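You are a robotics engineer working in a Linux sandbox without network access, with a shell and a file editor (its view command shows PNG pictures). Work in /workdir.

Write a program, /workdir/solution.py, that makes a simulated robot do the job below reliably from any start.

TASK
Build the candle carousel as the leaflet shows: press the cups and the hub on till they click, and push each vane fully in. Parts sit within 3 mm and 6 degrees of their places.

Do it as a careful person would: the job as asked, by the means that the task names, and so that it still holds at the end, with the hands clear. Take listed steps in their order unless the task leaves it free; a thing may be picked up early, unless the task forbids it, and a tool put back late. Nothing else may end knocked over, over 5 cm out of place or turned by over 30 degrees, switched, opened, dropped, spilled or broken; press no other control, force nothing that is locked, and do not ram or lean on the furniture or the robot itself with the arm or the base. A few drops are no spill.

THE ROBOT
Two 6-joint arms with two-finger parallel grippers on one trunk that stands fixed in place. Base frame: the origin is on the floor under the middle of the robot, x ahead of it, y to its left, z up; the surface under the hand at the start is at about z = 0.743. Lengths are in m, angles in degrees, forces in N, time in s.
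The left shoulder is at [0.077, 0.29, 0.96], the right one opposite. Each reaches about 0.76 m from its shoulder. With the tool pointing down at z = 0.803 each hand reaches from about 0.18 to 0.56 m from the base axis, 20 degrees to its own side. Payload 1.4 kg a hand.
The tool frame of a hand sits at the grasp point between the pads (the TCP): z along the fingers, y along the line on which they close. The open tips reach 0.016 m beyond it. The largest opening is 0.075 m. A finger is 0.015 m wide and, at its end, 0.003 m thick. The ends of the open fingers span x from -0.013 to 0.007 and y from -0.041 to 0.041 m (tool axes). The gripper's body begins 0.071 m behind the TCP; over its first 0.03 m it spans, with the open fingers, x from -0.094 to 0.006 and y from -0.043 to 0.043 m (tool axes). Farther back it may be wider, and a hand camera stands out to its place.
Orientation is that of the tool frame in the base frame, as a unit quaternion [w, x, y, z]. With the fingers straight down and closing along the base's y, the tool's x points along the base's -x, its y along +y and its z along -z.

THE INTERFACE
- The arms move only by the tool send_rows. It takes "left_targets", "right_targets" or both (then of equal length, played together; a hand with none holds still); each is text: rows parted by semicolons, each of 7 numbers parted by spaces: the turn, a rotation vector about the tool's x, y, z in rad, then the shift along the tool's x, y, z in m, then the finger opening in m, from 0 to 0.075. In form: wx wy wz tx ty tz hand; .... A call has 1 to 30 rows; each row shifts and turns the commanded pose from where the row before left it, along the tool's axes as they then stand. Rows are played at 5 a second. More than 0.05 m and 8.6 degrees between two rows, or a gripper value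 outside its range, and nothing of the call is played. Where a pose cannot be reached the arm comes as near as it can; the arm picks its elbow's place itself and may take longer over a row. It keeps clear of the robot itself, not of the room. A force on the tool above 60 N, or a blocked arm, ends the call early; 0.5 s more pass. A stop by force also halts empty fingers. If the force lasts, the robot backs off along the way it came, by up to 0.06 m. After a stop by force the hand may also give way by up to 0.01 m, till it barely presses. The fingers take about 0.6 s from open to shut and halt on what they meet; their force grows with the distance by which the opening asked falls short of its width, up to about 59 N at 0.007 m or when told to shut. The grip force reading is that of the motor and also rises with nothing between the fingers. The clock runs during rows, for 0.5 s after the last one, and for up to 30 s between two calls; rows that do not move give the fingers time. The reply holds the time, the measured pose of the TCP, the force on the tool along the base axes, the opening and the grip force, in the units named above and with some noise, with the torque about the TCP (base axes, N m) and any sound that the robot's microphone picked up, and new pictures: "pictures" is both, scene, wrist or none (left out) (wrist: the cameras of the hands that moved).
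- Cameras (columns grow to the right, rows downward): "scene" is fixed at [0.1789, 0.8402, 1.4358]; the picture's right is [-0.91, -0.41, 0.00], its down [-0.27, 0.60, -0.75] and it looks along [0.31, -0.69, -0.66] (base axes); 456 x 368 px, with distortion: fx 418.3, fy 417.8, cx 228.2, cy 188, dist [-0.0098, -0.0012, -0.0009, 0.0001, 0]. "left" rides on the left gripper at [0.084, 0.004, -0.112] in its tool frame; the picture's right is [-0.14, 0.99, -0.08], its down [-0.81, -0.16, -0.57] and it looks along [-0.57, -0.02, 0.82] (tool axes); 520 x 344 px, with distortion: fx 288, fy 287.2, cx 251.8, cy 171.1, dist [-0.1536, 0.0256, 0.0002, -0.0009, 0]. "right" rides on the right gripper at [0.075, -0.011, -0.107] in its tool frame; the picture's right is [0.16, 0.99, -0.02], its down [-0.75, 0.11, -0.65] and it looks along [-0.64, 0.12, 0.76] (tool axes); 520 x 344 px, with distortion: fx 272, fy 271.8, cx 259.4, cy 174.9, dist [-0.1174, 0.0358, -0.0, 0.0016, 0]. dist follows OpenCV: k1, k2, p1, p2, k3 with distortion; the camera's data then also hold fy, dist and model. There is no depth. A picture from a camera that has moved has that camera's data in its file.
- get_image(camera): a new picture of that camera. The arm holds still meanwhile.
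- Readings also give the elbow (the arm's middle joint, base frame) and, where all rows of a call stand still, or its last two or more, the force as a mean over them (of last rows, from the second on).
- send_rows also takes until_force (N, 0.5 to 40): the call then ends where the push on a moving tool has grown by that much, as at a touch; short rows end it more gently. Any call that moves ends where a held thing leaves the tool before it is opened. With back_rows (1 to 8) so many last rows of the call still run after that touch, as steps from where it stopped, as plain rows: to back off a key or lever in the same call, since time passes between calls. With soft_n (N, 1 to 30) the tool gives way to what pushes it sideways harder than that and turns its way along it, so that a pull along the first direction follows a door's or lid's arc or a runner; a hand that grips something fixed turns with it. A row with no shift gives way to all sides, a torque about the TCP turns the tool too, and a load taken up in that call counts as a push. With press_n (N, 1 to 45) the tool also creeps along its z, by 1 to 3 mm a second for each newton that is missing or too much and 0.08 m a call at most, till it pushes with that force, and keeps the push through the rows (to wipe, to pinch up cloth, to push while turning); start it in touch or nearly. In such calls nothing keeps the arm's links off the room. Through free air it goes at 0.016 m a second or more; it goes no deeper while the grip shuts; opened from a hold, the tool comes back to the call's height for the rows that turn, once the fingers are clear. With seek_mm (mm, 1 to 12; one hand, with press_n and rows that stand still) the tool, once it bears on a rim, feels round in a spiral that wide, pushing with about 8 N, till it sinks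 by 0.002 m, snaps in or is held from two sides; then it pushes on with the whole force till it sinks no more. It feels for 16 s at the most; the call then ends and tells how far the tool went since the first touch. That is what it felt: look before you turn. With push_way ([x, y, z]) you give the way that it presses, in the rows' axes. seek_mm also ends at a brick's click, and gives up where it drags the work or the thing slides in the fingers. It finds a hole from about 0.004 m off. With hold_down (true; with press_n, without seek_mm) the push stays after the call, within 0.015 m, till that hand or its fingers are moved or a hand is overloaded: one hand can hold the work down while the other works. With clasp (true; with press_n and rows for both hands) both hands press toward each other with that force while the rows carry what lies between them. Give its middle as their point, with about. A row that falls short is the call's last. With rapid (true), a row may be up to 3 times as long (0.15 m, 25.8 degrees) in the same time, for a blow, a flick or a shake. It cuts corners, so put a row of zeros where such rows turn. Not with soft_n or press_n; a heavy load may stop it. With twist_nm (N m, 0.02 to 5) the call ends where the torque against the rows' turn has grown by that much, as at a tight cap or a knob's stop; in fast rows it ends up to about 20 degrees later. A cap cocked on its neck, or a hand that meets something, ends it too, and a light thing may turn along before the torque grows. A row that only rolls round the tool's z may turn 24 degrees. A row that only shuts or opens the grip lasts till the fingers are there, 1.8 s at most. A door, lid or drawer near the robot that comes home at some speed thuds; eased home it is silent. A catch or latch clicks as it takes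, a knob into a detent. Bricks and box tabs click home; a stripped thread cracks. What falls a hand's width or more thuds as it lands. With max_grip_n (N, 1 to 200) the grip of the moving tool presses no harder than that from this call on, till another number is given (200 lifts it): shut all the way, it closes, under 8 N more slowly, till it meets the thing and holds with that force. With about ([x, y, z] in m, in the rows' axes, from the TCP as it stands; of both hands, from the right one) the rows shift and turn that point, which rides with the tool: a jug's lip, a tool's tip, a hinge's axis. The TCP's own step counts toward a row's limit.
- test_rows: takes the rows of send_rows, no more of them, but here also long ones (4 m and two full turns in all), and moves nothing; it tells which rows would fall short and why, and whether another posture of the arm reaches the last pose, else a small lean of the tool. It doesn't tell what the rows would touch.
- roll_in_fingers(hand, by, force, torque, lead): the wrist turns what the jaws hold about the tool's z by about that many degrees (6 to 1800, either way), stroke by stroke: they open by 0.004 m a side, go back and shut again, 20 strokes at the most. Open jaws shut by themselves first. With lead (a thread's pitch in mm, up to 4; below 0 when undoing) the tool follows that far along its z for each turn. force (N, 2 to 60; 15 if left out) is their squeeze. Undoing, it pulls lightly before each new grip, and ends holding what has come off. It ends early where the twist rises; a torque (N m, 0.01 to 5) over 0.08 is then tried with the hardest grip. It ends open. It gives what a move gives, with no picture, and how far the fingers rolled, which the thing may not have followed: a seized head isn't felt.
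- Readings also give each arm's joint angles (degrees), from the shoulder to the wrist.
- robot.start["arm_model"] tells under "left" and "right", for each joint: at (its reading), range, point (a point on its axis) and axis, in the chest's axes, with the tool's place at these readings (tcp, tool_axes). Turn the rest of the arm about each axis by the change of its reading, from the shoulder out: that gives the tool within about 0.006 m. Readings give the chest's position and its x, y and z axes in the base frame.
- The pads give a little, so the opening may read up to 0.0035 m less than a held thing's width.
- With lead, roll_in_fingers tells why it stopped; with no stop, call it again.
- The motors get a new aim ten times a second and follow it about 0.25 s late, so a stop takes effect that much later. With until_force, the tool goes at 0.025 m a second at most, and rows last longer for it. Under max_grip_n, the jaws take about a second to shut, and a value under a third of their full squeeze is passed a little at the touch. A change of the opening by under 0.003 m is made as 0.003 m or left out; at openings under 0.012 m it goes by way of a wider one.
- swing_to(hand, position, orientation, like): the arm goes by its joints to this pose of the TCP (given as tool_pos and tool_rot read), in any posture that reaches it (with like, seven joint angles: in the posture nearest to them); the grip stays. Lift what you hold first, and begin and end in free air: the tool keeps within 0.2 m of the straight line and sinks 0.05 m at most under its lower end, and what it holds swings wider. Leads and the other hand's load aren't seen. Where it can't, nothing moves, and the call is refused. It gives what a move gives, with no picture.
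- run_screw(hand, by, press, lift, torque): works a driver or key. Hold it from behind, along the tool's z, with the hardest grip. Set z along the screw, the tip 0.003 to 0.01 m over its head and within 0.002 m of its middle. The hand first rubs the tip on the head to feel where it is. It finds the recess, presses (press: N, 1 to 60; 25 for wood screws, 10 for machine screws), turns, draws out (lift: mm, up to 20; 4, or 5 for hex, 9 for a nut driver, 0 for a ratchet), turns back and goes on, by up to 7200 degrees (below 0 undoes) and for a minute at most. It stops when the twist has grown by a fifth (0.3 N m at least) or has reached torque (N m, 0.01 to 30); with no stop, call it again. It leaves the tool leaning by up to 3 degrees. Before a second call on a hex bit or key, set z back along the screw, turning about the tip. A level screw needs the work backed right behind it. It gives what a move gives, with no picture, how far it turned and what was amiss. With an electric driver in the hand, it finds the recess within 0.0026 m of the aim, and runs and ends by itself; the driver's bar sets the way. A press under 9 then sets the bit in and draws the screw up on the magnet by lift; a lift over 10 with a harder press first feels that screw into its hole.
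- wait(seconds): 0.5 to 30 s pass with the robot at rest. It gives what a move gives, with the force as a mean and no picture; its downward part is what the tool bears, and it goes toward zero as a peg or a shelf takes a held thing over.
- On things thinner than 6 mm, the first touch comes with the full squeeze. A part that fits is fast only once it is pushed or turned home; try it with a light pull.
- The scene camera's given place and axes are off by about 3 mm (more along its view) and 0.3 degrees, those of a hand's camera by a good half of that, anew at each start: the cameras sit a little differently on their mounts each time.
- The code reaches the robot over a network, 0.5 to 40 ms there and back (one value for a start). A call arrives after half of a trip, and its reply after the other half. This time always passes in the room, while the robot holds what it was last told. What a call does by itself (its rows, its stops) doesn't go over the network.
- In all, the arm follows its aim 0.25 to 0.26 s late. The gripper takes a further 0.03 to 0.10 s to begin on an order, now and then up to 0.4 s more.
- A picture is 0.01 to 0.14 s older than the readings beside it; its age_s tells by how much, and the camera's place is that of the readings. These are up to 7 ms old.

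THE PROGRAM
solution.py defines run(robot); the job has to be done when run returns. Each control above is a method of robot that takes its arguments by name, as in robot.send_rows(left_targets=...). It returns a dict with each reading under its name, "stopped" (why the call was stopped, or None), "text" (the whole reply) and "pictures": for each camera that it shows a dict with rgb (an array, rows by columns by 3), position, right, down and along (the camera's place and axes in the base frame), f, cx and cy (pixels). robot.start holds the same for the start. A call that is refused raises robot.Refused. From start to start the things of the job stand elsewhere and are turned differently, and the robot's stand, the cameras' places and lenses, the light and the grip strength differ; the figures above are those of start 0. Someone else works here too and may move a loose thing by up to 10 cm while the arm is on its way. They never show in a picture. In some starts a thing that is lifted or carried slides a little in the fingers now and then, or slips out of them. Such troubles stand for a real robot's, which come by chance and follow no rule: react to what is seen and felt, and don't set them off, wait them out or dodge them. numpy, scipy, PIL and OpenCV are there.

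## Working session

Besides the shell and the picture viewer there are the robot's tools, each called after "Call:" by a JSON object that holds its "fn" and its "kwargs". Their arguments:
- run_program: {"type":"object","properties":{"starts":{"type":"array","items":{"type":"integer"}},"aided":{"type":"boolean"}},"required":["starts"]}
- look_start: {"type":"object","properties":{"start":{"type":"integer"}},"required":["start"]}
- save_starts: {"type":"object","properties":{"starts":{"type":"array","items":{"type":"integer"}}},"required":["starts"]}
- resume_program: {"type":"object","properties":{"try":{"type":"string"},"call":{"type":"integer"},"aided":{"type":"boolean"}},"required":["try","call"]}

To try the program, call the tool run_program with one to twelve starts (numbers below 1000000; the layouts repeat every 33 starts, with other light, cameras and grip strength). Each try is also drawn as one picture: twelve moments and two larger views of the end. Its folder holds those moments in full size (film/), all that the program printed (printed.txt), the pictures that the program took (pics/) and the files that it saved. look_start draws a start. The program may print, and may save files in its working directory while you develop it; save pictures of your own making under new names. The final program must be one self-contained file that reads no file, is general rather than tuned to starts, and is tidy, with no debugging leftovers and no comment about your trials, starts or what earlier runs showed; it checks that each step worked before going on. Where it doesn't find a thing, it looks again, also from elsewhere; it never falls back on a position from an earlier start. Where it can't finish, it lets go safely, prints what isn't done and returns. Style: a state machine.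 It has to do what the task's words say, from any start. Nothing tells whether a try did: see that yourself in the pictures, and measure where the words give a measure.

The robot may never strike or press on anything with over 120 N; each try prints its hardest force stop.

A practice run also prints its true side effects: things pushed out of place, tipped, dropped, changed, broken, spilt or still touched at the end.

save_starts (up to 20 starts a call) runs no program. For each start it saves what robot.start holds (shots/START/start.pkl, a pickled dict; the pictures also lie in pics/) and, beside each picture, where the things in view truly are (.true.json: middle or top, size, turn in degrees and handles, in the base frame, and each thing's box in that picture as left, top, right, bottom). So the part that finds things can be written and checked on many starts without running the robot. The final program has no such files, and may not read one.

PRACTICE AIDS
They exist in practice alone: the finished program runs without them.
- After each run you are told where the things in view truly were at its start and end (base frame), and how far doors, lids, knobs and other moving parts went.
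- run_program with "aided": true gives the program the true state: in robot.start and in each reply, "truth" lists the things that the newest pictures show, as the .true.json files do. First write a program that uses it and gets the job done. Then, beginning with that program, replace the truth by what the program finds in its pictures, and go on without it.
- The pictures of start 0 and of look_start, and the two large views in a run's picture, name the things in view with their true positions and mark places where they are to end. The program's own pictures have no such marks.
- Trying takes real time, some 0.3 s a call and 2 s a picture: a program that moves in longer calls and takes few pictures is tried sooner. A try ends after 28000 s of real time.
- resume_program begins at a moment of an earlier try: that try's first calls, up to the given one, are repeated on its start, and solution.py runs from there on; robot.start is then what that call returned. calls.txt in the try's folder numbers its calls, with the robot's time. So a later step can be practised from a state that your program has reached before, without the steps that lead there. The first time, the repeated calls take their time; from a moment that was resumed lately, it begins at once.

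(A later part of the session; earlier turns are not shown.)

Call:
{"fn": "run_program", "kwargs": {"starts": [68,71,79,80,86,91,98,74], "aided": true}}

```text
start 68: the program ran to its end; ended at 2266 s after 1685 calls; force stops 0; side effects: none; picture: runs/036_start68/film.png
truly, at the start (base frame, m): carousel foot middle [0.541, -0.006, 0.77], turned -59.0 degrees; carousel spindle middle [0.702, -0.21, 0.834], turned -30.0 degrees; little fir middle [0.348, -0.013, 0.764], turned -100.0 degrees; little fir middle [0.335, 0.467, 0.764], turned -26.0 degrees; little fir middle [0.407, -0.216, 0.764], turned 100.0 degrees; red candle middle [0.503, -0.345, 0.767], turned -61.0 degrees; red candle middle [0.307, 0.418, 0.767], turned -96.0 degrees; red candle middle [0.495, -0.181, 0.767], turned 128.0 degrees; red candle middle [0.324, -0.057, 0.767], turned -178.0 degrees; fan vane middle [0.456, 0.336, 0.75], turned -74.0 degrees; fan vane middle [0.518, 0.353, 0.75], turned -74.0 degrees; fan vane middle [0.58, 0.371, 0.75], turned -74.0 degrees; fan vane middle [0.489, 0.218, 0.75], turned -74.0 degrees; fan vane middle [0.551, 0.236, 0.75], turned -74.0 degrees; fan vane middle [0.613, 0.253, 0.75], turned -74.0 degrees; candle cup middle [0.441, -0.302, 0.747], turned 102.0 degrees
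truly, at the end (base frame, m): carousel foot middle [0.464, -0.084, 0.77], turned -40.0 degrees; carousel spindle middle [0.464, -0.084, 0.857], turned -19.0 degrees; little fir middle [0.505, -0.076, 0.796], turned 161.0 degrees; little fir middle [0.45, -0.124, 0.796], turned 124.0 degrees; red candle middle [0.472, -0.172, 0.798], turned 136.0 degrees; red candle middle [0.551, -0.077, 0.798], turned 157.0 degrees; fan vane middle [0.527, 0.325, 0.752], turned -74.0 degrees; fan vane middle [0.566, 0.365, 0.75], turned -74.0 degrees; fan vane middle [0.491, 0.188, 0.753], turned -77.0 degrees; fan vane middle [0.559, 0.205, 0.752], turned -74.0 degrees; fan vane middle [0.598, 0.245, 0.75], turned -74.0 degrees; candle cup middle [0.551, -0.076, 0.765], turned 103.0 degrees; candle cup middle [0.471, -0.172, 0.765], turned 146.0 degrees; bracelet box middle [0.464, -0.581, 0.744], turned -47.0 degrees; blue lead middle [0.361, 0.618, 0.736]; ribbed rest middle [0.534, 0.295, 0.741], turned -74.0 degrees
A cup is fitted.
A cup is fitted.
A cup is fitted.
A cup is fitted.
A candle is fitted.
A candle is fitted.
A candle is fitted.
A candle is fitted.
A spindle is fitted.
A fir is fitted.
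A fir is fitted.
A fir is fitted.
A hub is fitted.
Setback in 'grasp': the fingers did not close on the vane as they should
Setback in 'grasp': the fingers did not close on the vane as they should
A vane is fitted.
Setback in 'grasp': the fingers did not close on the vane as they should
Setback in 'approach': a vane is not where it was
Setback in 'approach': a vane is not where it was
Setback in 'grasp': the fingers did not close on the vane as they should
Setback in 'choose': no way to fit a vane
Setback in 'choose': no way to fit a vane
Setback in 'approach': a vane is not where it was
Setback in 'choose': no way to fit a vane
Setback in 'approach': a vane is not where it was
Setback in 'choose': no way to fit a vane
Not done: 5 x vane not fitted.

start 71: the program ran to its end; ended at 1893 s after 1419 calls; force stops 0; side effects: none; picture: runs/036_start71/film.png
truly, at the start (base frame, m): carousel foot middle [0.666, 0.022, 0.774], turned 25.0 degrees; carousel spindle middle [0.661, -0.25, 0.835], turned -92.0 degrees; little fir middle [0.421, -0.122, 0.768], turned 179.0 degrees; little fir middle [0.596, 0.214, 0.768], turned -48.0 degrees; little fir middle [0.458, -0.05, 0.768], turned -172.0 degrees; red candle middle [0.36, 0.4, 0.771], turned 131.0 degrees; red candle middle [0.465, 0.594, 0.771], turned -155.0 degrees; red candle middle [0.364, 0.486, 0.771], turned 127.0 degrees; red candle middle [0.5, -0.296, 0.771], turned 120.0 degrees; fan vane middle [0.588, 0.471, 0.756], turned -103.0 degrees; fan vane middle [0.648, 0.457, 0.756], turned -103.0 degrees; fan vane middle [0.707, 0.443, 0.756], turned -103.0 degrees; fan vane middle [0.558, 0.343, 0.756], turned -103.0 degrees; fan vane middle [0.617, 0.329, 0.756],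 turned -103.0 degrees; fan vane middle [0.677, 0.315, 0.756], turned -103.0 degrees; candle cup middle [0.39, 0.145, 0.753], turned -165.0 degrees
truly, at the end (base frame, m): carousel foot middle [0.457, 0.029, 0.774], turned 64.0 degrees; carousel spindle middle [0.457, 0.029, 0.858], turned 53.0 degrees; little fir middle [0.489, 0.005, 0.799], turned -85.0 degrees; little fir middle [0.42, 0.013, 0.799], turned 4.0 degrees; little fir middle [0.461, 0.069, 0.799], turned 167.0 degrees; red candle middle [0.536, 0.057, 0.801], turned 90.0 degrees; red candle middle [0.484, -0.05, 0.802], turned 132.0 degrees; red candle middle [0.378, 0.001, 0.801], turned 54.0 degrees; red candle middle [0.429, 0.11, 0.801], turned 168.0 degrees; fan vane middle [0.554, 0.39, 0.754], turned -110.0 degrees; fan vane middle [0.643, 0.442, 0.756], turned -92.0 degrees; fan vane middle [0.702, 0.441, 0.756], turned -89.0 degrees; fan vane middle [0.503, 0.267, 0.741], turned -78.0 degrees; fan vane middle [0.584, 0.26, 0.754], turned -123.0 degrees; fan vane middle [0.621, 0.298, 0.756], turned -87.0 degrees; candle cup middle [0.536, 0.057, 0.769], turned 165.0 degrees
Setback in 'approach': a foot is not where it was
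A cup is fitted.
A cup is fitted.
A cup is fitted.
A cup is fitted.
A candle is fitted.
A candle is fitted.
A candle is fitted.
A candle is fitted.
A spindle is fitted.
A fir is fitted.
A fir is fitted.
A fir is fitted.
Setback in 'lift': stopped in row 4 (left hand): the held thing left the tool; the commanded pose is now the measured one
A hub is fitted.
Setback in 'grasp': the fingers did not close on the vane as they should
Setback in 'grasp': the fingers did not close on the vane as they should
Setback in 'grasp': the fingers did not close on the vane as they should
Setback in 'grasp': the fingers did not close on the vane as they should
Setback in 'grasp': stopped in row 2 (left hand): the held thing left the tool; the commanded pose is now the measured one
Setback in 'grasp': the fingers did not close on the vane as they should
Setback in 'grasp': the fingers did not close on the vane as they should
Setback in 'approach': a vane is not where it was
Setback in 'grasp': the fingers did not close on the vane as they should
Setback in 'grasp': the fingers did not close on the vane as they should
Not done: 6 x vane not fitted.

start 79: the program ran to its end; ended at 1371 s after 1097 calls; force stops 0; side effects: none; picture: runs/036_start79/film.png
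truly, at the start (base frame, m): carousel foot middle [0.499, 0.039, 0.786], turned -111.0 degrees; carousel spindle middle [0.641, -0.181, 0.85], turned 171.0 degrees; little fir middle [0.374, -0.419, 0.78], turned -78.0 degrees; little fir middle [0.394, 0.381, 0.78], turned 0.0 degrees; little fir middle [0.72, -0.029, 0.78], turned 8.0 degrees; red candle middle [0.385, 0.422, 0.783], turned 36.0 degrees; red candle middle [0.392, -0.291, 0.783], turned 77.0 degrees; red candle middle [0.512, -0.284, 0.783], turned -166.0 degrees; red candle middle [0.364, 0.125, 0.783], turned -145.0 degrees; fan vane middle [0.556, 0.369, 0.766], turned -81.0 degrees; fan vane middle [0.618, 0.379, 0.766], turned -81.0 degrees; fan vane middle [0.68, 0.388, 0.766], turned -81.0 degrees; fan vane middle [0.576, 0.24, 0.766], turned -81.0 degrees; fan vane middle [0.638, 0.249, 0.766], turned -81.0 degrees; fan vane middle [0.7, 0.259, 0.766], turned -81.0 degrees; candle cup middle [0.407, -0.175, 0.763], turned 126.0 degrees
truly, at the end (base frame, m): carousel foot middle [0.422, 0.001, 0.786], turned -115.0 degrees; carousel spindle middle [0.422, 0.001, 0.874], turned -118.0 degrees; little fir middle [0.458, 0.023, 0.812], turned -44.0 degrees; red candle middle [0.452, -0.081, 0.814], turned 27.0 degrees; red candle middle [0.504, 0.031, 0.815], turned 113.0 degrees; fan vane middle [0.556, 0.369, 0.766], turned -81.0 degrees; fan vane middle [0.618, 0.379, 0.766], turned -81.0 degrees; fan vane middle [0.68, 0.388, 0.766], turned -81.0 degrees; fan vane middle [0.576, 0.24, 0.766], turned -81.0 degrees; fan vane middle [0.638, 0.249, 0.766], turned -81.0 degrees; fan vane middle [0.7, 0.259, 0.766], turned -81.0 degrees; candle cup middle [0.452, -0.082, 0.781], turned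 126.0 degrees; candle cup middle [0.505, 0.031, 0.781], turned 32.0 degrees; fan hub middle [0.397, 0.26, 0.775], turned 48.0 degrees; bracelet box middle [0.376, -0.536, 0.76], turned -80.0 degrees; blue lead middle [0.452, 0.661, 0.752]
Setback in 'approach': a cup is not where it was
A cup is fitted.
A cup is fitted.
A cup is fitted.
A cup is fitted.
A candle is fitted.
A candle is fitted.
A candle is fitted.
A candle is fitted.
A spindle is fitted.
A fir is fitted.
A fir is fitted.
Setback in 'align': stopped in row 1 (left hand): the held thing left the tool; the commanded pose is now the measured one
Not done: 1 x fir not fitted, 1 x hub not fitted, 6 x vane not fitted.

start 80: the program ran to its end; ended at 2471 s after 1829 calls; force stops 0; side effects: none; picture: runs/036_start80/film.png
truly, at the start (base frame, m): carousel foot middle [0.604, -0.062, 0.786], turned -77.0 degrees; carousel spindle middle [0.691, -0.323, 0.852], turned -147.0 degrees; little fir middle [0.759, -0.059, 0.78], turned -105.0 degrees; little fir middle [0.616, -0.21, 0.78], turned -113.0 degrees; little fir middle [0.434, 0.397, 0.78], turned -129.0 degrees; red candle middle [0.398, 0.349, 0.783], turned 94.0 degrees; red candle middle [0.523, -0.27, 0.783], turned -116.0 degrees; red candle middle [0.485, 0.433, 0.783], turned -20.0 degrees; red candle middle [0.501, -0.238, 0.783], turned 39.0 degrees; fan vane middle [0.512, 0.335, 0.765], turned -87.0 degrees; fan vane middle [0.579, 0.339, 0.765], turned -87.0 degrees; fan vane middle [0.646, 0.343, 0.765], turned -87.0 degrees; fan vane middle [0.519, 0.205, 0.765], turned -87.0 degrees; fan vane middle [0.586, 0.209, 0.765], turned -87.0 degrees; fan vane middle [0.654, 0.213, 0.765], turned -87.0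 degrees; candle cup middle [0.394, -0.168, 0.763], turned 135.0 degrees
truly, at the end (base frame, m): carousel foot middle [0.433, -0.082, 0.786], turned -66.0 degrees; carousel spindle middle [0.433, -0.082, 0.876], turned -25.0 degrees; little fir middle [0.477, -0.078, 0.813], turned -166.0 degrees; little fir middle [0.415, -0.121, 0.813], turned -34.0 degrees; red candle middle [0.466, 0.003, 0.815], turned 41.0 degrees; red candle middle [0.518, -0.114, 0.815], turned -95.0 degrees; red candle middle [0.4, -0.166, 0.815], turned -88.0 degrees; fan vane middle [0.497, -0.121, 0.976], turned -32.0 degrees; fan vane middle [0.431, -0.148, 0.977], turned -92.0 degrees; fan vane middle [0.435, -0.014, 0.977], turned 88.0 degrees; fan vane middle [0.492, -0.05, 0.977], turned 28.0 degrees; fan vane middle [0.528, 0.179, 0.765], turned -76.0 degrees; candle cup middle [0.466, 0.003, 0.781], turned 157.0 degrees; candle cup middle [0.4, -0.166, 0.781], turned 175.0 degrees; candle cup middle [0.518, -0.115, 0.781], turned 40.0 degrees; blue lead middle [0.456, 0.552, 0.751]
A cup is fitted.
A cup is fitted.
A cup is fitted.
The cup did not go home; trying again.
A cup is fitted.
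A candle is fitted.
A candle is fitted.
A candle is fitted.
A candle is fitted.
A spindle is fitted.
A fir is fitted.
A fir is fitted.
A fir is fitted.
A hub is fitted.
A vane is fitted.
The vane did not go home; trying again.
The vane did not go home; trying again.
A vane is fitted.
Setback in 'review': a vane is not where it was
A vane is fitted.
A vane is fitted.
A vane is fitted.
Setback in 'choose': no way to fit a vane
Setback in 'choose': no way to fit a vane
Setback in 'choose': no way to fit a vane
Setback in 'choose': no way to fit a vane
Setback in 'choose': no way to fit a vane
Setback in 'choose': no way to fit a vane
Setback in 'choose': no way to fit a vane
Setback in 'choose': no way to fit a vane
Setback in 'choose': no way to fit a vane
Setback in 'choose': no way to fit a vane
Not done: 1 x vane not fitted.

start 86: the program ran to its end; ended at 2056 s after 1621 calls; force stops 0; side effects: none; picture: runs/036_start86/film.png
truly, at the start (base frame, m): carousel foot middle [0.553, -0.076, 0.773], turned -85.0 degrees; carousel spindle middle [0.669, -0.313, 0.84], turned 6.0 degrees; little fir middle [0.394, -0.415, 0.767], turned 61.0 degrees; little fir middle [0.539, 0.475, 0.767], turned -159.0 degrees; little fir middle [0.535, -0.286, 0.767], turned 172.0 degrees; red candle middle [0.574, -0.417, 0.77], turned 115.0 degrees; red candle middle [0.35, -0.38, 0.77], turned 67.0 degrees; red candle middle [0.363, 0.061, 0.77], turned 166.0 degrees; red candle middle [0.438, 0.375, 0.77], turned 141.0 degrees; fan vane middle [0.557, 0.268, 0.752], turned -94.0 degrees; fan vane middle [0.624, 0.263, 0.752], turned -94.0 degrees; fan vane middle [0.692, 0.258, 0.752], turned -94.0 degrees; fan vane middle [0.547, 0.131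, 0.752], turned -94.0 degrees; fan vane middle [0.614, 0.126, 0.752], turned -94.0 degrees; fan vane middle [0.682, 0.121, 0.752], turned -94.0 degrees; candle cup middle [0.439, -0.287, 0.75], turned 150.0 degrees
truly, at the end (base frame, m): carousel foot middle [0.42, -0.133, 0.773], turned -78.0 degrees; carousel spindle middle [0.42, -0.133, 0.864], turned -85.0 degrees; little fir middle [0.446, -0.168, 0.801], turned -12.0 degrees; red candle middle [0.497, -0.182, 0.803], turned 129.0 degrees; fan vane middle [0.499, -0.119, 0.961], turned 9.0 degrees; fan vane middle [0.396, -0.201, 0.965], turned -110.0 degrees; fan vane middle [0.564, 0.242, 0.752], turned -79.0 degrees; fan vane middle [0.445, -0.063, 0.964], turned 70.0 degrees; fan vane middle [0.353, -0.145, 0.965], turned -170.0 degrees; candle cup middle [0.497, -0.182, 0.768], turned 171.0 degrees; candle cup middle [0.469, -0.056, 0.768], turned -94.0 degrees; fan hub middle [0.42, -0.133, 0.979], turned -109.0 degrees; blue lead middle [0.489, 0.503, 0.739]; blue plug middle [0.61, 0.49, 0.742], turned -95.0 degrees; blue plug middle [0.589, 0.547, 0.742], turned -80.0 degrees
Setback in 'approach': a foot is not where it was
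A cup is fitted.
A cup is fitted.
A cup is fitted.
A cup is fitted.
A candle is fitted.
A candle is fitted.
A candle is fitted.
A candle is fitted.
A spindle is fitted.
A fir is fitted.
A fir is fitted.
A fir is fitted.
A hub is fitted.
solution.py:2063: RuntimeWarning: invalid value encountered in arccos
  x = 'JOB %s %s %s %s -> %s%s pitch %.0f cost %.1f' % (j.manner, j.arm.side, j.part.kind, j.part.place * 1000, G[:3, 3] * 1000, ' turn %.0f' % (rotvec_of(G @ inverse(j.part.pose))[2] / DEG) if j.manner == 'slide' else '', np.arccos(-T[2, 2]) / DEG, j.grip.cost)
A vane is fitted.
Setback in 'grasp': the fingers did not close on the vane as they should
Setback in 'grasp': the fingers did not close on the vane as they should
A vane is fitted.
A vane is fitted.
A vane is fitted.
The vane did not go home; trying again.
A vane is fitted.
Setback in 'choose': no way to fit a vane
Setback in 'choose': no way to fit a vane
Setback in 'choose': no way to fit a vane
Setback in 'choose': no way to fit a vane
Setback in 'choose': no way to fit a vane
Setback in 'choose': no way to fit a vane
Setback in 'choose': no way to fit a vane
Setback in 'choose': no way to fit a vane
Setback in 'choose': no way to fit a vane
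Setback in 'choose': no way to fit a vane
Not done: 1 x vane not fitted.

start 91: the program ran to its end; ended at 1625 s after 1270 calls; force stops 0; side effects: none; picture: runs/036_start91/film.png
truly, at the start (base frame, m): carousel foot middle [0.628, -0.062, 0.775], turned -94.0 degrees; carousel spindle middle [0.654, -0.325, 0.836], turned 109.0 degrees; little fir middle [0.424, 0.224, 0.769], turned -72.0 degrees; little fir middle [0.516, -0.336, 0.769], turned -61.0 degrees; little fir middle [0.496, 0.144, 0.769], turned -87.0 degrees; red candle middle [0.637, -0.214, 0.772], turned -23.0 degrees; red candle middle [0.36, -0.177, 0.772], turned 59.0 degrees; red candle middle [0.381, -0.493, 0.772], turned -126.0 degrees; fan vane middle [0.579, 0.297, 0.757], turned -96.0 degrees; fan vane middle [0.64, 0.291, 0.757], turned -96.0 degrees; fan vane middle [0.701, 0.284, 0.757], turned -96.0 degrees; fan vane middle [0.565, 0.172, 0.757], turned -96.0 degrees; fan vane middle [0.627, 0.166, 0.757], turned -96.0 degrees; fan vane middle [0.688, 0.159, 0.757], turned -96.0 degrees; candle cup middle [0.403, -0.294, 0.753], turned -23.0 degrees; candle cup middle [0.358, -0.101, 0.753], turned 119.0 degrees
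truly, at the end (base frame, m): carousel foot middle [0.441, -0.078, 0.775], turned -60.0 degrees; carousel spindle middle [0.441, -0.078, 0.859], turned -150.0 degrees; little fir middle [0.42, -0.113, 0.8], turned 8.0 degrees; little fir middle [0.481, -0.078, 0.8], turned -32.0 degrees; little fir middle [0.42, -0.043, 0.8], turned -120.0 degrees; red candle middle [0.359, -0.056, 0.802], turned -60.0 degrees; red candle middle [0.418, -0.16, 0.803], turned -25.0 degrees; red candle middle [0.463, 0.003, 0.802], turned 88.0 degrees; red candle middle [0.523, -0.1, 0.802], turned -67.0 degrees; fan vane middle [0.387, -0.047, 0.952], turned 150.0 degrees; fan vane middle [0.585, 0.289, 0.757], turned -96.0 degrees; fan vane middle [0.647, 0.281, 0.757], turned -96.0 degrees; fan vane middle [0.387, -0.109, 0.952], turned -150.0 degrees; fan vane middle [0.574, 0.163, 0.757], turned -96.0 degrees; fan vane middle [0.638, 0.158, 0.757], turned -90.0 degrees; candle cup middle [0.418, -0.159, 0.771], turned 23.0 degrees
A cup is fitted.
A cup is fitted.
A cup is fitted.
A cup is fitted.
A candle is fitted.
A candle is fitted.
A candle is fitted.
A candle is fitted.
The spindle did not go home; trying again.
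A spindle is fitted.
A fir is fitted.
A fir is fitted.
A fir is fitted.
A hub is fitted.
A vane is fitted.
A vane is fitted.
Setback in 'choose': no way to fit a vane
Setback in 'choose': no way to fit a vane
Setback in 'choose': no way to fit a vane
Setback in 'choose': no way to fit a vane
Setback in 'choose': no way to fit a vane
Setback in 'choose': no way to fit a vane
Setback in 'choose': no way to fit a vane
Setback in 'choose': no way to fit a vane
Setback in 'choose': no way to fit a vane
Setback in 'choose': no way to fit a vane
Not done: 4 x vane not fitted.

start 98: the program ran to its end; ended at 2019 s after 1626 calls; force stops 0; side effects: none; picture: runs/036_start98/film.png
truly, at the start (base frame, m): carousel foot middle [0.509, -0.121, 0.784], turned -94.0 degrees; carousel spindle middle [0.515, -0.37, 0.85], turned 132.0 degrees; little fir middle [0.328, -0.322, 0.778], turned 15.0 degrees; little fir middle [0.329, -0.041, 0.778], turned -61.0 degrees; little fir middle [0.669, -0.064, 0.778], turned -147.0 degrees; red candle middle [0.384, 0.307, 0.781], turned -22.0 degrees; red candle middle [0.349, 0.001, 0.781], turned 171.0 degrees; red candle middle [0.422, -0.376, 0.781], turned 88.0 degrees; red candle middle [0.436, 0.273, 0.781], turned -170.0 degrees; fan vane middle [0.555, 0.271, 0.764], turned -87.0 degrees; fan vane middle [0.615, 0.274, 0.764], turned -87.0 degrees; fan vane middle [0.676, 0.277, 0.764], turned -87.0 degrees; fan vane middle [0.562, 0.131, 0.764], turned -87.0 degrees; fan vane middle [0.622, 0.134, 0.764], turned -87.0 degrees; fan vane middle [0.683, 0.137, 0.764], turned -87.0 degrees; candle cup middle [0.369, -0.23, 0.762], turned -25.0 degrees
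truly, at the end (base frame, m): carousel foot middle [0.447, -0.107, 0.784], turned -77.0 degrees; carousel spindle middle [0.447, -0.107, 0.873], turned 30.0 degrees; little fir middle [0.468, -0.144, 0.811], turned 15.0 degrees; little fir middle [0.404, -0.106, 0.811], turned 15.0 degrees; little fir middle [0.469, -0.07, 0.811], turned 48.0 degrees; red candle middle [0.4, -0.182, 0.813], turned -82.0 degrees; red candle middle [0.371, -0.059, 0.814], turned 164.0 degrees; red candle middle [0.495, -0.031, 0.814], turned 129.0 degrees; red candle middle [0.523, -0.154, 0.813], turned 145.0 degrees; fan vane middle [0.512, -0.088, 0.973], turned 16.0 degrees; fan vane middle [0.496, -0.153, 0.973], turned -44.0 degrees; fan vane middle [0.384, -0.125, 0.973], turned -164.0 degrees; fan vane middle [0.465, -0.034, 0.971], turned 76.0 degrees; fan vane middle [0.43, -0.175, 0.972], turned -104.0 degrees; fan vane middle [0.571, 0.119, 0.764], turned -84.0 degrees; candle cup middle [0.371, -0.059, 0.78], turned 32.0 degrees
A cup is fitted.
Setback in 'approach': a cup is not where it was
A cup is fitted.
A cup is fitted.
A cup is fitted.
A candle is fitted.
A candle is fitted.
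A candle is fitted.
A candle is fitted.
A spindle is fitted.
A fir is fitted.
Setback in 'approach': no free way for the right arm
A fir is fitted.
A fir is fitted.
A hub is fitted.
solution.py:2063: RuntimeWarning: invalid value encountered in arccos
  x = 'JOB %s %s %s %s -> %s%s pitch %.0f cost %.1f' % (j.manner, j.arm.side, j.part.kind, j.part.place * 1000, G[:3, 3] * 1000, ' turn %.0f' % (rotvec_of(G @ inverse(j.part.pose))[2] / DEG) if j.manner == 'slide' else '', np.arccos(-T[2, 2]) / DEG, j.grip.cost)
A vane is fitted.
Setback in 'approach': a vane is not where it was
A vane is fitted.
The vane did not go home; trying again.
The vane did not go home; trying again.
A vane is fitted.
A vane is fitted.
A vane is fitted.
Setback in 'choose': no way to fit a vane
Setback in 'choose': no way to fit a vane
Setback in 'choose': no way to fit a vane
Setback in 'choose': no way to fit a vane
Setback in 'choose': no way to fit a vane
Setback in 'choose': no way to fit a vane
Setback in 'choose': no way to fit a vane
Setback in 'choose': no way to fit a vane
Setback in 'choose': no way to fit a vane
Setback in 'choose': no way to fit a vane
Not done: 1 x vane not fitted.

start 74: the program crashed; ended at 899 s after 660 calls; force stops 0; side effects: candle cup is still touched; picture: runs/036_start74/film.png
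truly, at the start (base frame, m): carousel foot middle [0.44, 0.045, 0.767], turned -102.0 degrees; carousel spindle middle [0.508, -0.205, 0.831], turned 67.0 degrees; little fir middle [0.304, 0.381, 0.761], turned 173.0 degrees; little fir middle [0.276, 0.265, 0.761], turned 129.0 degrees; little fir middle [0.331, -0.24, 0.761], turned -172.0 degrees; red candle middle [0.266, 0.078, 0.764], turned -101.0 degrees; red candle middle [0.626, -0.057, 0.764], turned -79.0 degrees; red candle middle [0.217, 0.409, 0.764], turned 3.0 degrees; red candle middle [0.383, -0.416, 0.764], turned -175.0 degrees; fan vane middle [0.4, 0.44, 0.747], turned -79.0 degrees; fan vane middle [0.464, 0.452, 0.747], turned -79.0 degrees; fan vane middle [0.527, 0.465, 0.747], turned -79.0 degrees; fan vane middle [0.428, 0.302, 0.747], turned -79.0 degrees; fan vane middle [0.491, 0.314, 0.747], turned -79.0 degrees; fan vane middle [0.554, 0.327, 0.747], turned -79.0 degrees; candle cup middle [0.581, 0.058, 0.745], turned -135.0 degrees
truly, at the end (base frame, m): carousel foot middle [0.49, 0.247, 0.78], turned -70.0 degrees; carousel spindle middle [0.508, -0.205, 0.831], turned 67.0 degrees; little fir middle [0.304, 0.381, 0.761], turned 173.0 degrees; little fir middle [0.276, 0.265, 0.761], turned 129.0 degrees; red candle middle [0.266, 0.078, 0.764], turned -101.0 degrees; red candle middle [0.626, -0.057, 0.764], turned -79.0 degrees; red candle middle [0.217, 0.409, 0.764], turned 3.0 degrees; red candle middle [0.383, -0.416, 0.764], turned -175.0 degrees; fan vane middle [0.4, 0.44, 0.747], turned -79.0 degrees; fan vane middle [0.463, 0.452, 0.747], turned -79.0 degrees; fan vane middle [0.528, 0.465, 0.747], turned -79.0 degrees; fan vane middle [0.435, 0.315,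 0.747], turned -71.0 degrees; fan vane middle [0.498, 0.318, 0.751], turned -84.0 degrees; fan vane middle [0.563, 0.327, 0.748], turned -85.0 degrees; candle cup middle [0.315, 0.393, 1.037], turned -84.0 degrees; candle cup middle [0.41, 0.285, 0.781], turned 83.0 degrees
A cup is fitted.
A cup is fitted.
A cup is fitted.
Setback in 'sight': no free way for the right arm
Setback in 'press': left hand out of reach, approached as far as the arm can
Setback in 'carry': no free way for the right arm
Setback in 'sight': a foot is not where it was
Traceback (most recent call last):
  File "solution.py", line 2012, in run
    Builder(robot).run()
    ~~~~~~~~~~~~~~~~~~^^
  File "solution.py", line 1652, in run
    state = state()
  File "solution.py", line 2060, in g
    n = f(self); x = ''
  File "solution.py", line 1806, in carry
    spots = [(0, Seat(part.kind, None, self.origin))] if part.kind == "vane" else self.planner.spots(part, [arm])
                                                                                  ~~~~~~~~~~~~~~~~~~^^^^^^^^^^^^^
  File "solution.py", line 1495, in spots
    lane = np.linspace(bench.foot.place[:2], self.site, 12)
TypeError: unsupported operand type(s) for -: 'NoneType' and 'float'
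```

```bash
cd /workdir; awk 'NR%8==0' tmp/mem.log; for d in runs/036_*; do echo $d; grep "^##\|^choose" $d/dev.txt | grep -v "is fitted" | grep -B1 "^##" | grep -v "^--" | sed 's/  */ /g' | cut -c1-130 | head -24; done
```

```text
12:00:48 1981 2.00 17
12:08:49 1969 0.62 17
12:16:49 1773 1.68 16
12:24:49 1571 1.09 13
12:32:50 1216 0.32 9
12:40:50 562 0.27 4
12:48:50 350 0.20 1
runs/036_start68
choose t1100 c928 JOB carry left vane [537.5 282.7 750.7] -> [447.4 -84.4 957.2] pitch 10 cost 1.8
## Setback in 'grasp': the fingers did not close on the vane as they should
choose t1274 c1053 JOB carry left vane [475.5 265.2 750.4] -> [447.4 -84.4 957.2] pitch 0 cost 1.8
## Setback in 'grasp': the fingers did not close on the vane as they should
choose t1388 c1149 JOB carry left vane [504.8 400.8 750.8] -> [454.1 -71.6 957.8] pitch 30 cost 1.7
## Setback in 'grasp': the fingers did not close on the vane as they should
choose t1440 c1179 JOB rake left vane [567.1 418.1 751. ] -> [547.8 412.6 751. ] pitch 25 cost 0.5
## Setback in 'approach': a vane is not where it was
choose t1537 c1235 JOB carry left vane [553.1 412.9 748.9] -> [454.1 -71.6 957.8] pitch 30 cost 2.7
## Setback in 'approach': a vane is not where it was
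choose t1575 c1254 JOB carry left vane [516.5 365.2 754.7] -> [454.1 -71.6 957.8] pitch 30 cost 3.5
## Setback in 'grasp': the fingers did not close on the vane as they should
## Setback in 'choose': no way to fit a vane
## Setback in 'choose': no way to fit a vane
choose t1984 c1509 JOB carry left vane [492.5 229.9 755.1] -> [454.1 -71.6 957.8] pitch 30 cost 3.9
## Setback in 'approach': a vane is not where it was
## Setback in 'choose': no way to fit a vane
choose t2177 c1636 JOB rake left vane [694.5 269.6 751.3] -> [636.7 253.4 751.3] pitch 45 cost 0.8
## Setback in 'approach': a vane is not where it was
## Setback in 'choose': no way to fit a vane
choose t2259 c1684 
## Not done: 5 x vane not fitted.
runs/036_start71
choose t269 c178 JOB slide right foot [665. 23.8 742.5] -> [460. 30. 742.5] turn 31 pitch 52 cost 0.2
## Setback in 'approach': a foot is not where it was
choose t1199 c934 JOB carry left hub [421.6 271.7 743.6] -> [454.7 29.1 938.3] pitch 29 cost 0.0
## Setback in 'lift': stopped in row 4 (left hand): the held thing left the tool; the commanded pose is now the measured one
choose t1308 c1024 JOB carry left vane [569.1 389. 757. ] -> [442.4 35. 953.6] pitch 20 cost 0.9
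## Setback in 'grasp': the fingers did not close on the vane as they should
choose t1486 c1144 JOB carry left vane [577.2 349.3 755.2] -> [442.4 35. 953.6] pitch 20 cost 2.3
## Setback in 'grasp': the fingers did not close on the vane as they should
choose t1561 c1193 JOB carry left vane [573.8 380.3 756.1] -> [442.4 35. 953.6] pitch 20 cost 1.2
## Setback in 'grasp': the fingers did not close on the vane as they should
choose t1600 c1220 JOB carry left vane [598.9 516.5 758. ] -> [442.4 35. 953.6] pitch 30 cost 1.3
## Setback in 'grasp': the fingers did not close on the vane as they should
choose t1639 c1246 JOB carry left vane [595.3 503. 757.4] -> [442.4 35. 953.6] pitch 30 cost 1.0
## Setback in 'grasp': stopped in row 2 (left hand): the held thing left the tool; the commanded pose is now the measured one
choose t1661 c1264 JOB carry left vane [595.1 503.2 756.7] -> [442.4 35. 953.6] pitch 30 cost 1.9
## Setback in 'grasp': the fingers did not close on the vane as they should
choose t1732 c1311 JOB carry left vane [585.5 476. 753.7] -> [442.4 35. 953.6] pitch 30 cost 2.4
## Setback in 'grasp': the fingers did not close on the vane as they should
choose t1775 c1342 JOB carry left vane [583. 452.6 754. ] -> [442.4 35. 953.6] pitch 10 cost 1.9
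## Setback in 'approach': a vane is not where it was
choose t1808 c1362 JOB carry left vane [579.5 454.9 752.4] -> [442.4 35. 953.6] pitch 30 cost 2.2
## Setback in 'grasp': the fingers did not close on the vane as they should
choose t1846 c1389 JOB carry left vane [579.2 438.3 754.1] -> [442.4 35. 953.6] pitch 20 cost 2.1
## Setback in 'grasp': the fingers did not close on the vane as they should
runs/036_start74
choose t364 c303 JOB carry left cup [581.7 59.1 730.9] -> [486.8 28.5 750.2] pitch 29 cost 0.0
## Setback in 'sight': no free way for the right arm
## Setback in 'press': left hand out of reach, approached as far as the arm can
## Setback in 'carry': no free way for the right arm
## Setback in 'sight': a foot is not where it was
runs/036_start79
choose t161 c112 JOB carry right cup [ 354.4 -214.8 750.9] -> [341.4 -26.7 766.7] pitch 21 cost 0.1
## Setback in 'approach': a cup is not where it was
choose t942 c787 JOB carry left fir [721. -27.8 751.1] -> [459.1 24.2 782.9] pitch 63 cost 3.0
## Setback in 'align': stopped in row 1 (left hand): the held thing left the tool; the commanded pose is now the measured one
choose t1364 c1096 
## Not done: 1 x fir not fitted, 1 x hub not fitted, 6 x vane not fitted.
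runs/036_start80
choose t448 c353 JOB carry right cup [ 530.5 -360. 752.1] -> [469.4 3.1 769.7] pitch 13 cost 0.2
## The cup did not go home; trying again.
choose t1583 c1223 JOB carry left vane [525.5 245.8 766.5] -> [416.9 -76.6 980.8] pitch 10 cost 1.0
## The vane did not go home; trying again.
## The vane did not go home; trying again.
choose t1700 c1339 JOB rake left vane [653.3 262.9 767.2] -> [513.5 254.8 767.2] pitch 40 cost 0.7
## Setback in 'review': a vane is not where it was
choose t2124 c1660 JOB slide right hub [432.6 -82.1 966.7] -> [432.6 -82.1 966.7] turn 60 pitch 29 cost 0.0
## Setback in 'choose': no way to fit a vane
## Setback in 'choose': no way to fit a vane
## Setback in 'choose': no way to fit a vane
## Setback in 'choose': no way to fit a vane
## Setback in 'choose': no way to fit a vane
## Setback in 'choose': no way to fit a vane
## Setback in 'choose': no way to fit a vane
## Setback in 'choose': no way to fit a vane
## Setback in 'choose': no way to fit a vane
## Setback in 'choose': no way to fit a vane
choose t2462 c1828 
## Not done: 1 x vane not fitted.
runs/036_start86
choose t158 c115 JOB slide right foot [553.9 -75. 737.6] -> [ 420. -130. 737.6] turn 20 pitch 29 cost 0.0
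## Setback in 'approach': a foot is not where it was
choose t1241 c1015 JOB carry left vane [562.6 318.7 753.2] -> [ 409.2 -120.6 965.6] pitch 30 cost 1.2
## Setback in 'grasp': the fingers did not close on the vane as they should
choose t1284 c1042 JOB carry left vane [560.6 305.7 753.5] -> [ 409.2 -120.6 965.6] pitch 30 cost 1.3
## Setback in 'grasp': the fingers did not close on the vane as they should
choose t1706 c1358 JOB carry left vane [554.7 161.6 753.9] -> [ 403.3 -131.7 967.7] pitch 0 cost 1.7
## The vane did not go home; trying again.
choose t1824 c1466 JOB rake left vane [698.4 309.1 753.8] -> [558.8 319. 753.8] pitch 45 cost 0.8
## Setback in 'choose': no way to fit a vane
## Setback in 'choose': no way to fit a vane
## Setback in 'choose': no way to fit a vane
## Setback in 'choose': no way to fit a vane
## Setback in 'choose': no way to fit a vane
## Setback in 'choose': no way to fit a vane
## Setback in 'choose': no way to fit a vane
## Setback in 'choose': no way to fit a vane
## Setback in 'choose': no way to fit a vane
## Setback in 'choose': no way to fit a vane
choose t2050 c1620 
## Not done: 1 x vane not fitted.
runs/036_start91
choose t693 c582 JOB carry right spindle [ 652.3 -323.8 742.9] -> [444.5 -77.8 764.4] pitch 37 cost 0.1
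## The spindle did not go home; trying again.
choose t1366 c1119 JOB rake left vane [707.7 331.4 758.3] -> [648. 337.8 758.3] pitch 45 cost 0.8
## Setback in 'choose': no way to fit a vane
## Setback in 'choose': no way to fit a vane
## Setback in 'choose': no way to fit a vane
## Setback in 'choose': no way to fit a vane
## Setback in 'choose': no way to fit a vane
## Setback in 'choose': no way to fit a vane
## Setback in 'choose': no way to fit a vane
## Setback in 'choose': no way to fit a vane
## Setback in 'choose': no way to fit a vane
## Setback in 'choose': no way to fit a vane
choose t1619 c1269 
## Not done: 4 x vane not fitted.
runs/036_start98
choose t223 c168 JOB carry right cup [ 403.1 -484.3 747.9] -> [376.8 -63.5 767.2] pitch 21 cost 0.1
## Setback in 'approach': a cup is not where it was
choose t826 c697 JOB carry right fir [ 328.3 -321.2 748.4] -> [460.6 -65.1 779.2] pitch 25 cost 0.6
## Setback in 'approach': no free way for the right arm
choose t1195 c980 JOB rake left vane [641. 184.3 764.7] -> [621.1 183.3 764.7] pitch 45 cost 0.8
## Setback in 'approach': a vane is not where it was
choose t1394 c1139 JOB carry left vane [562.4 316.1 764.8] -> [ 430.9 -102.1 975.2] pitch 10 cost 1.0
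## The vane did not go home; trying again.
## The vane did not go home; trying again.
choose t1803 c1474 JOB slide right hub [ 447.1 -105.4 960.8] -> [ 447.1 -105.4 960.8] turn 30 pitch 29 cost 0.0
## Setback in 'choose': no way to fit a vane
## Setback in 'choose': no way to fit a vane
## Setback in 'choose': no way to fit a vane
## Setback in 'choose': no way to fit a vane
## Setback in 'choose': no way to fit a vane
## Setback in 'choose': no way to fit a vane
## Setback in 'choose': no way to fit a vane
## Setback in 'choose': no way to fit a vane
## Setback in 'choose': no way to fit a vane
## Setback in 'choose': no way to fit a vane
choose t2013 c1625 
## Not done: 1 x vane not fitted.
```

```bash
cd /workdir && wc -l src/*.py dev/hook.py && ps aux | grep -c mem.log
```

```text
   227 src/a_kin.py
   167 src/b_view.py
   295 src/c_parts.py
   190 src/d_arm.py
   120 src/e_plan.py
   154 src/f_find.py
   190 src/g_bench.py
   283 src/h_jobs.py
   386 src/i_task.py
    77 dev/hook.py
  2089 total
1
```

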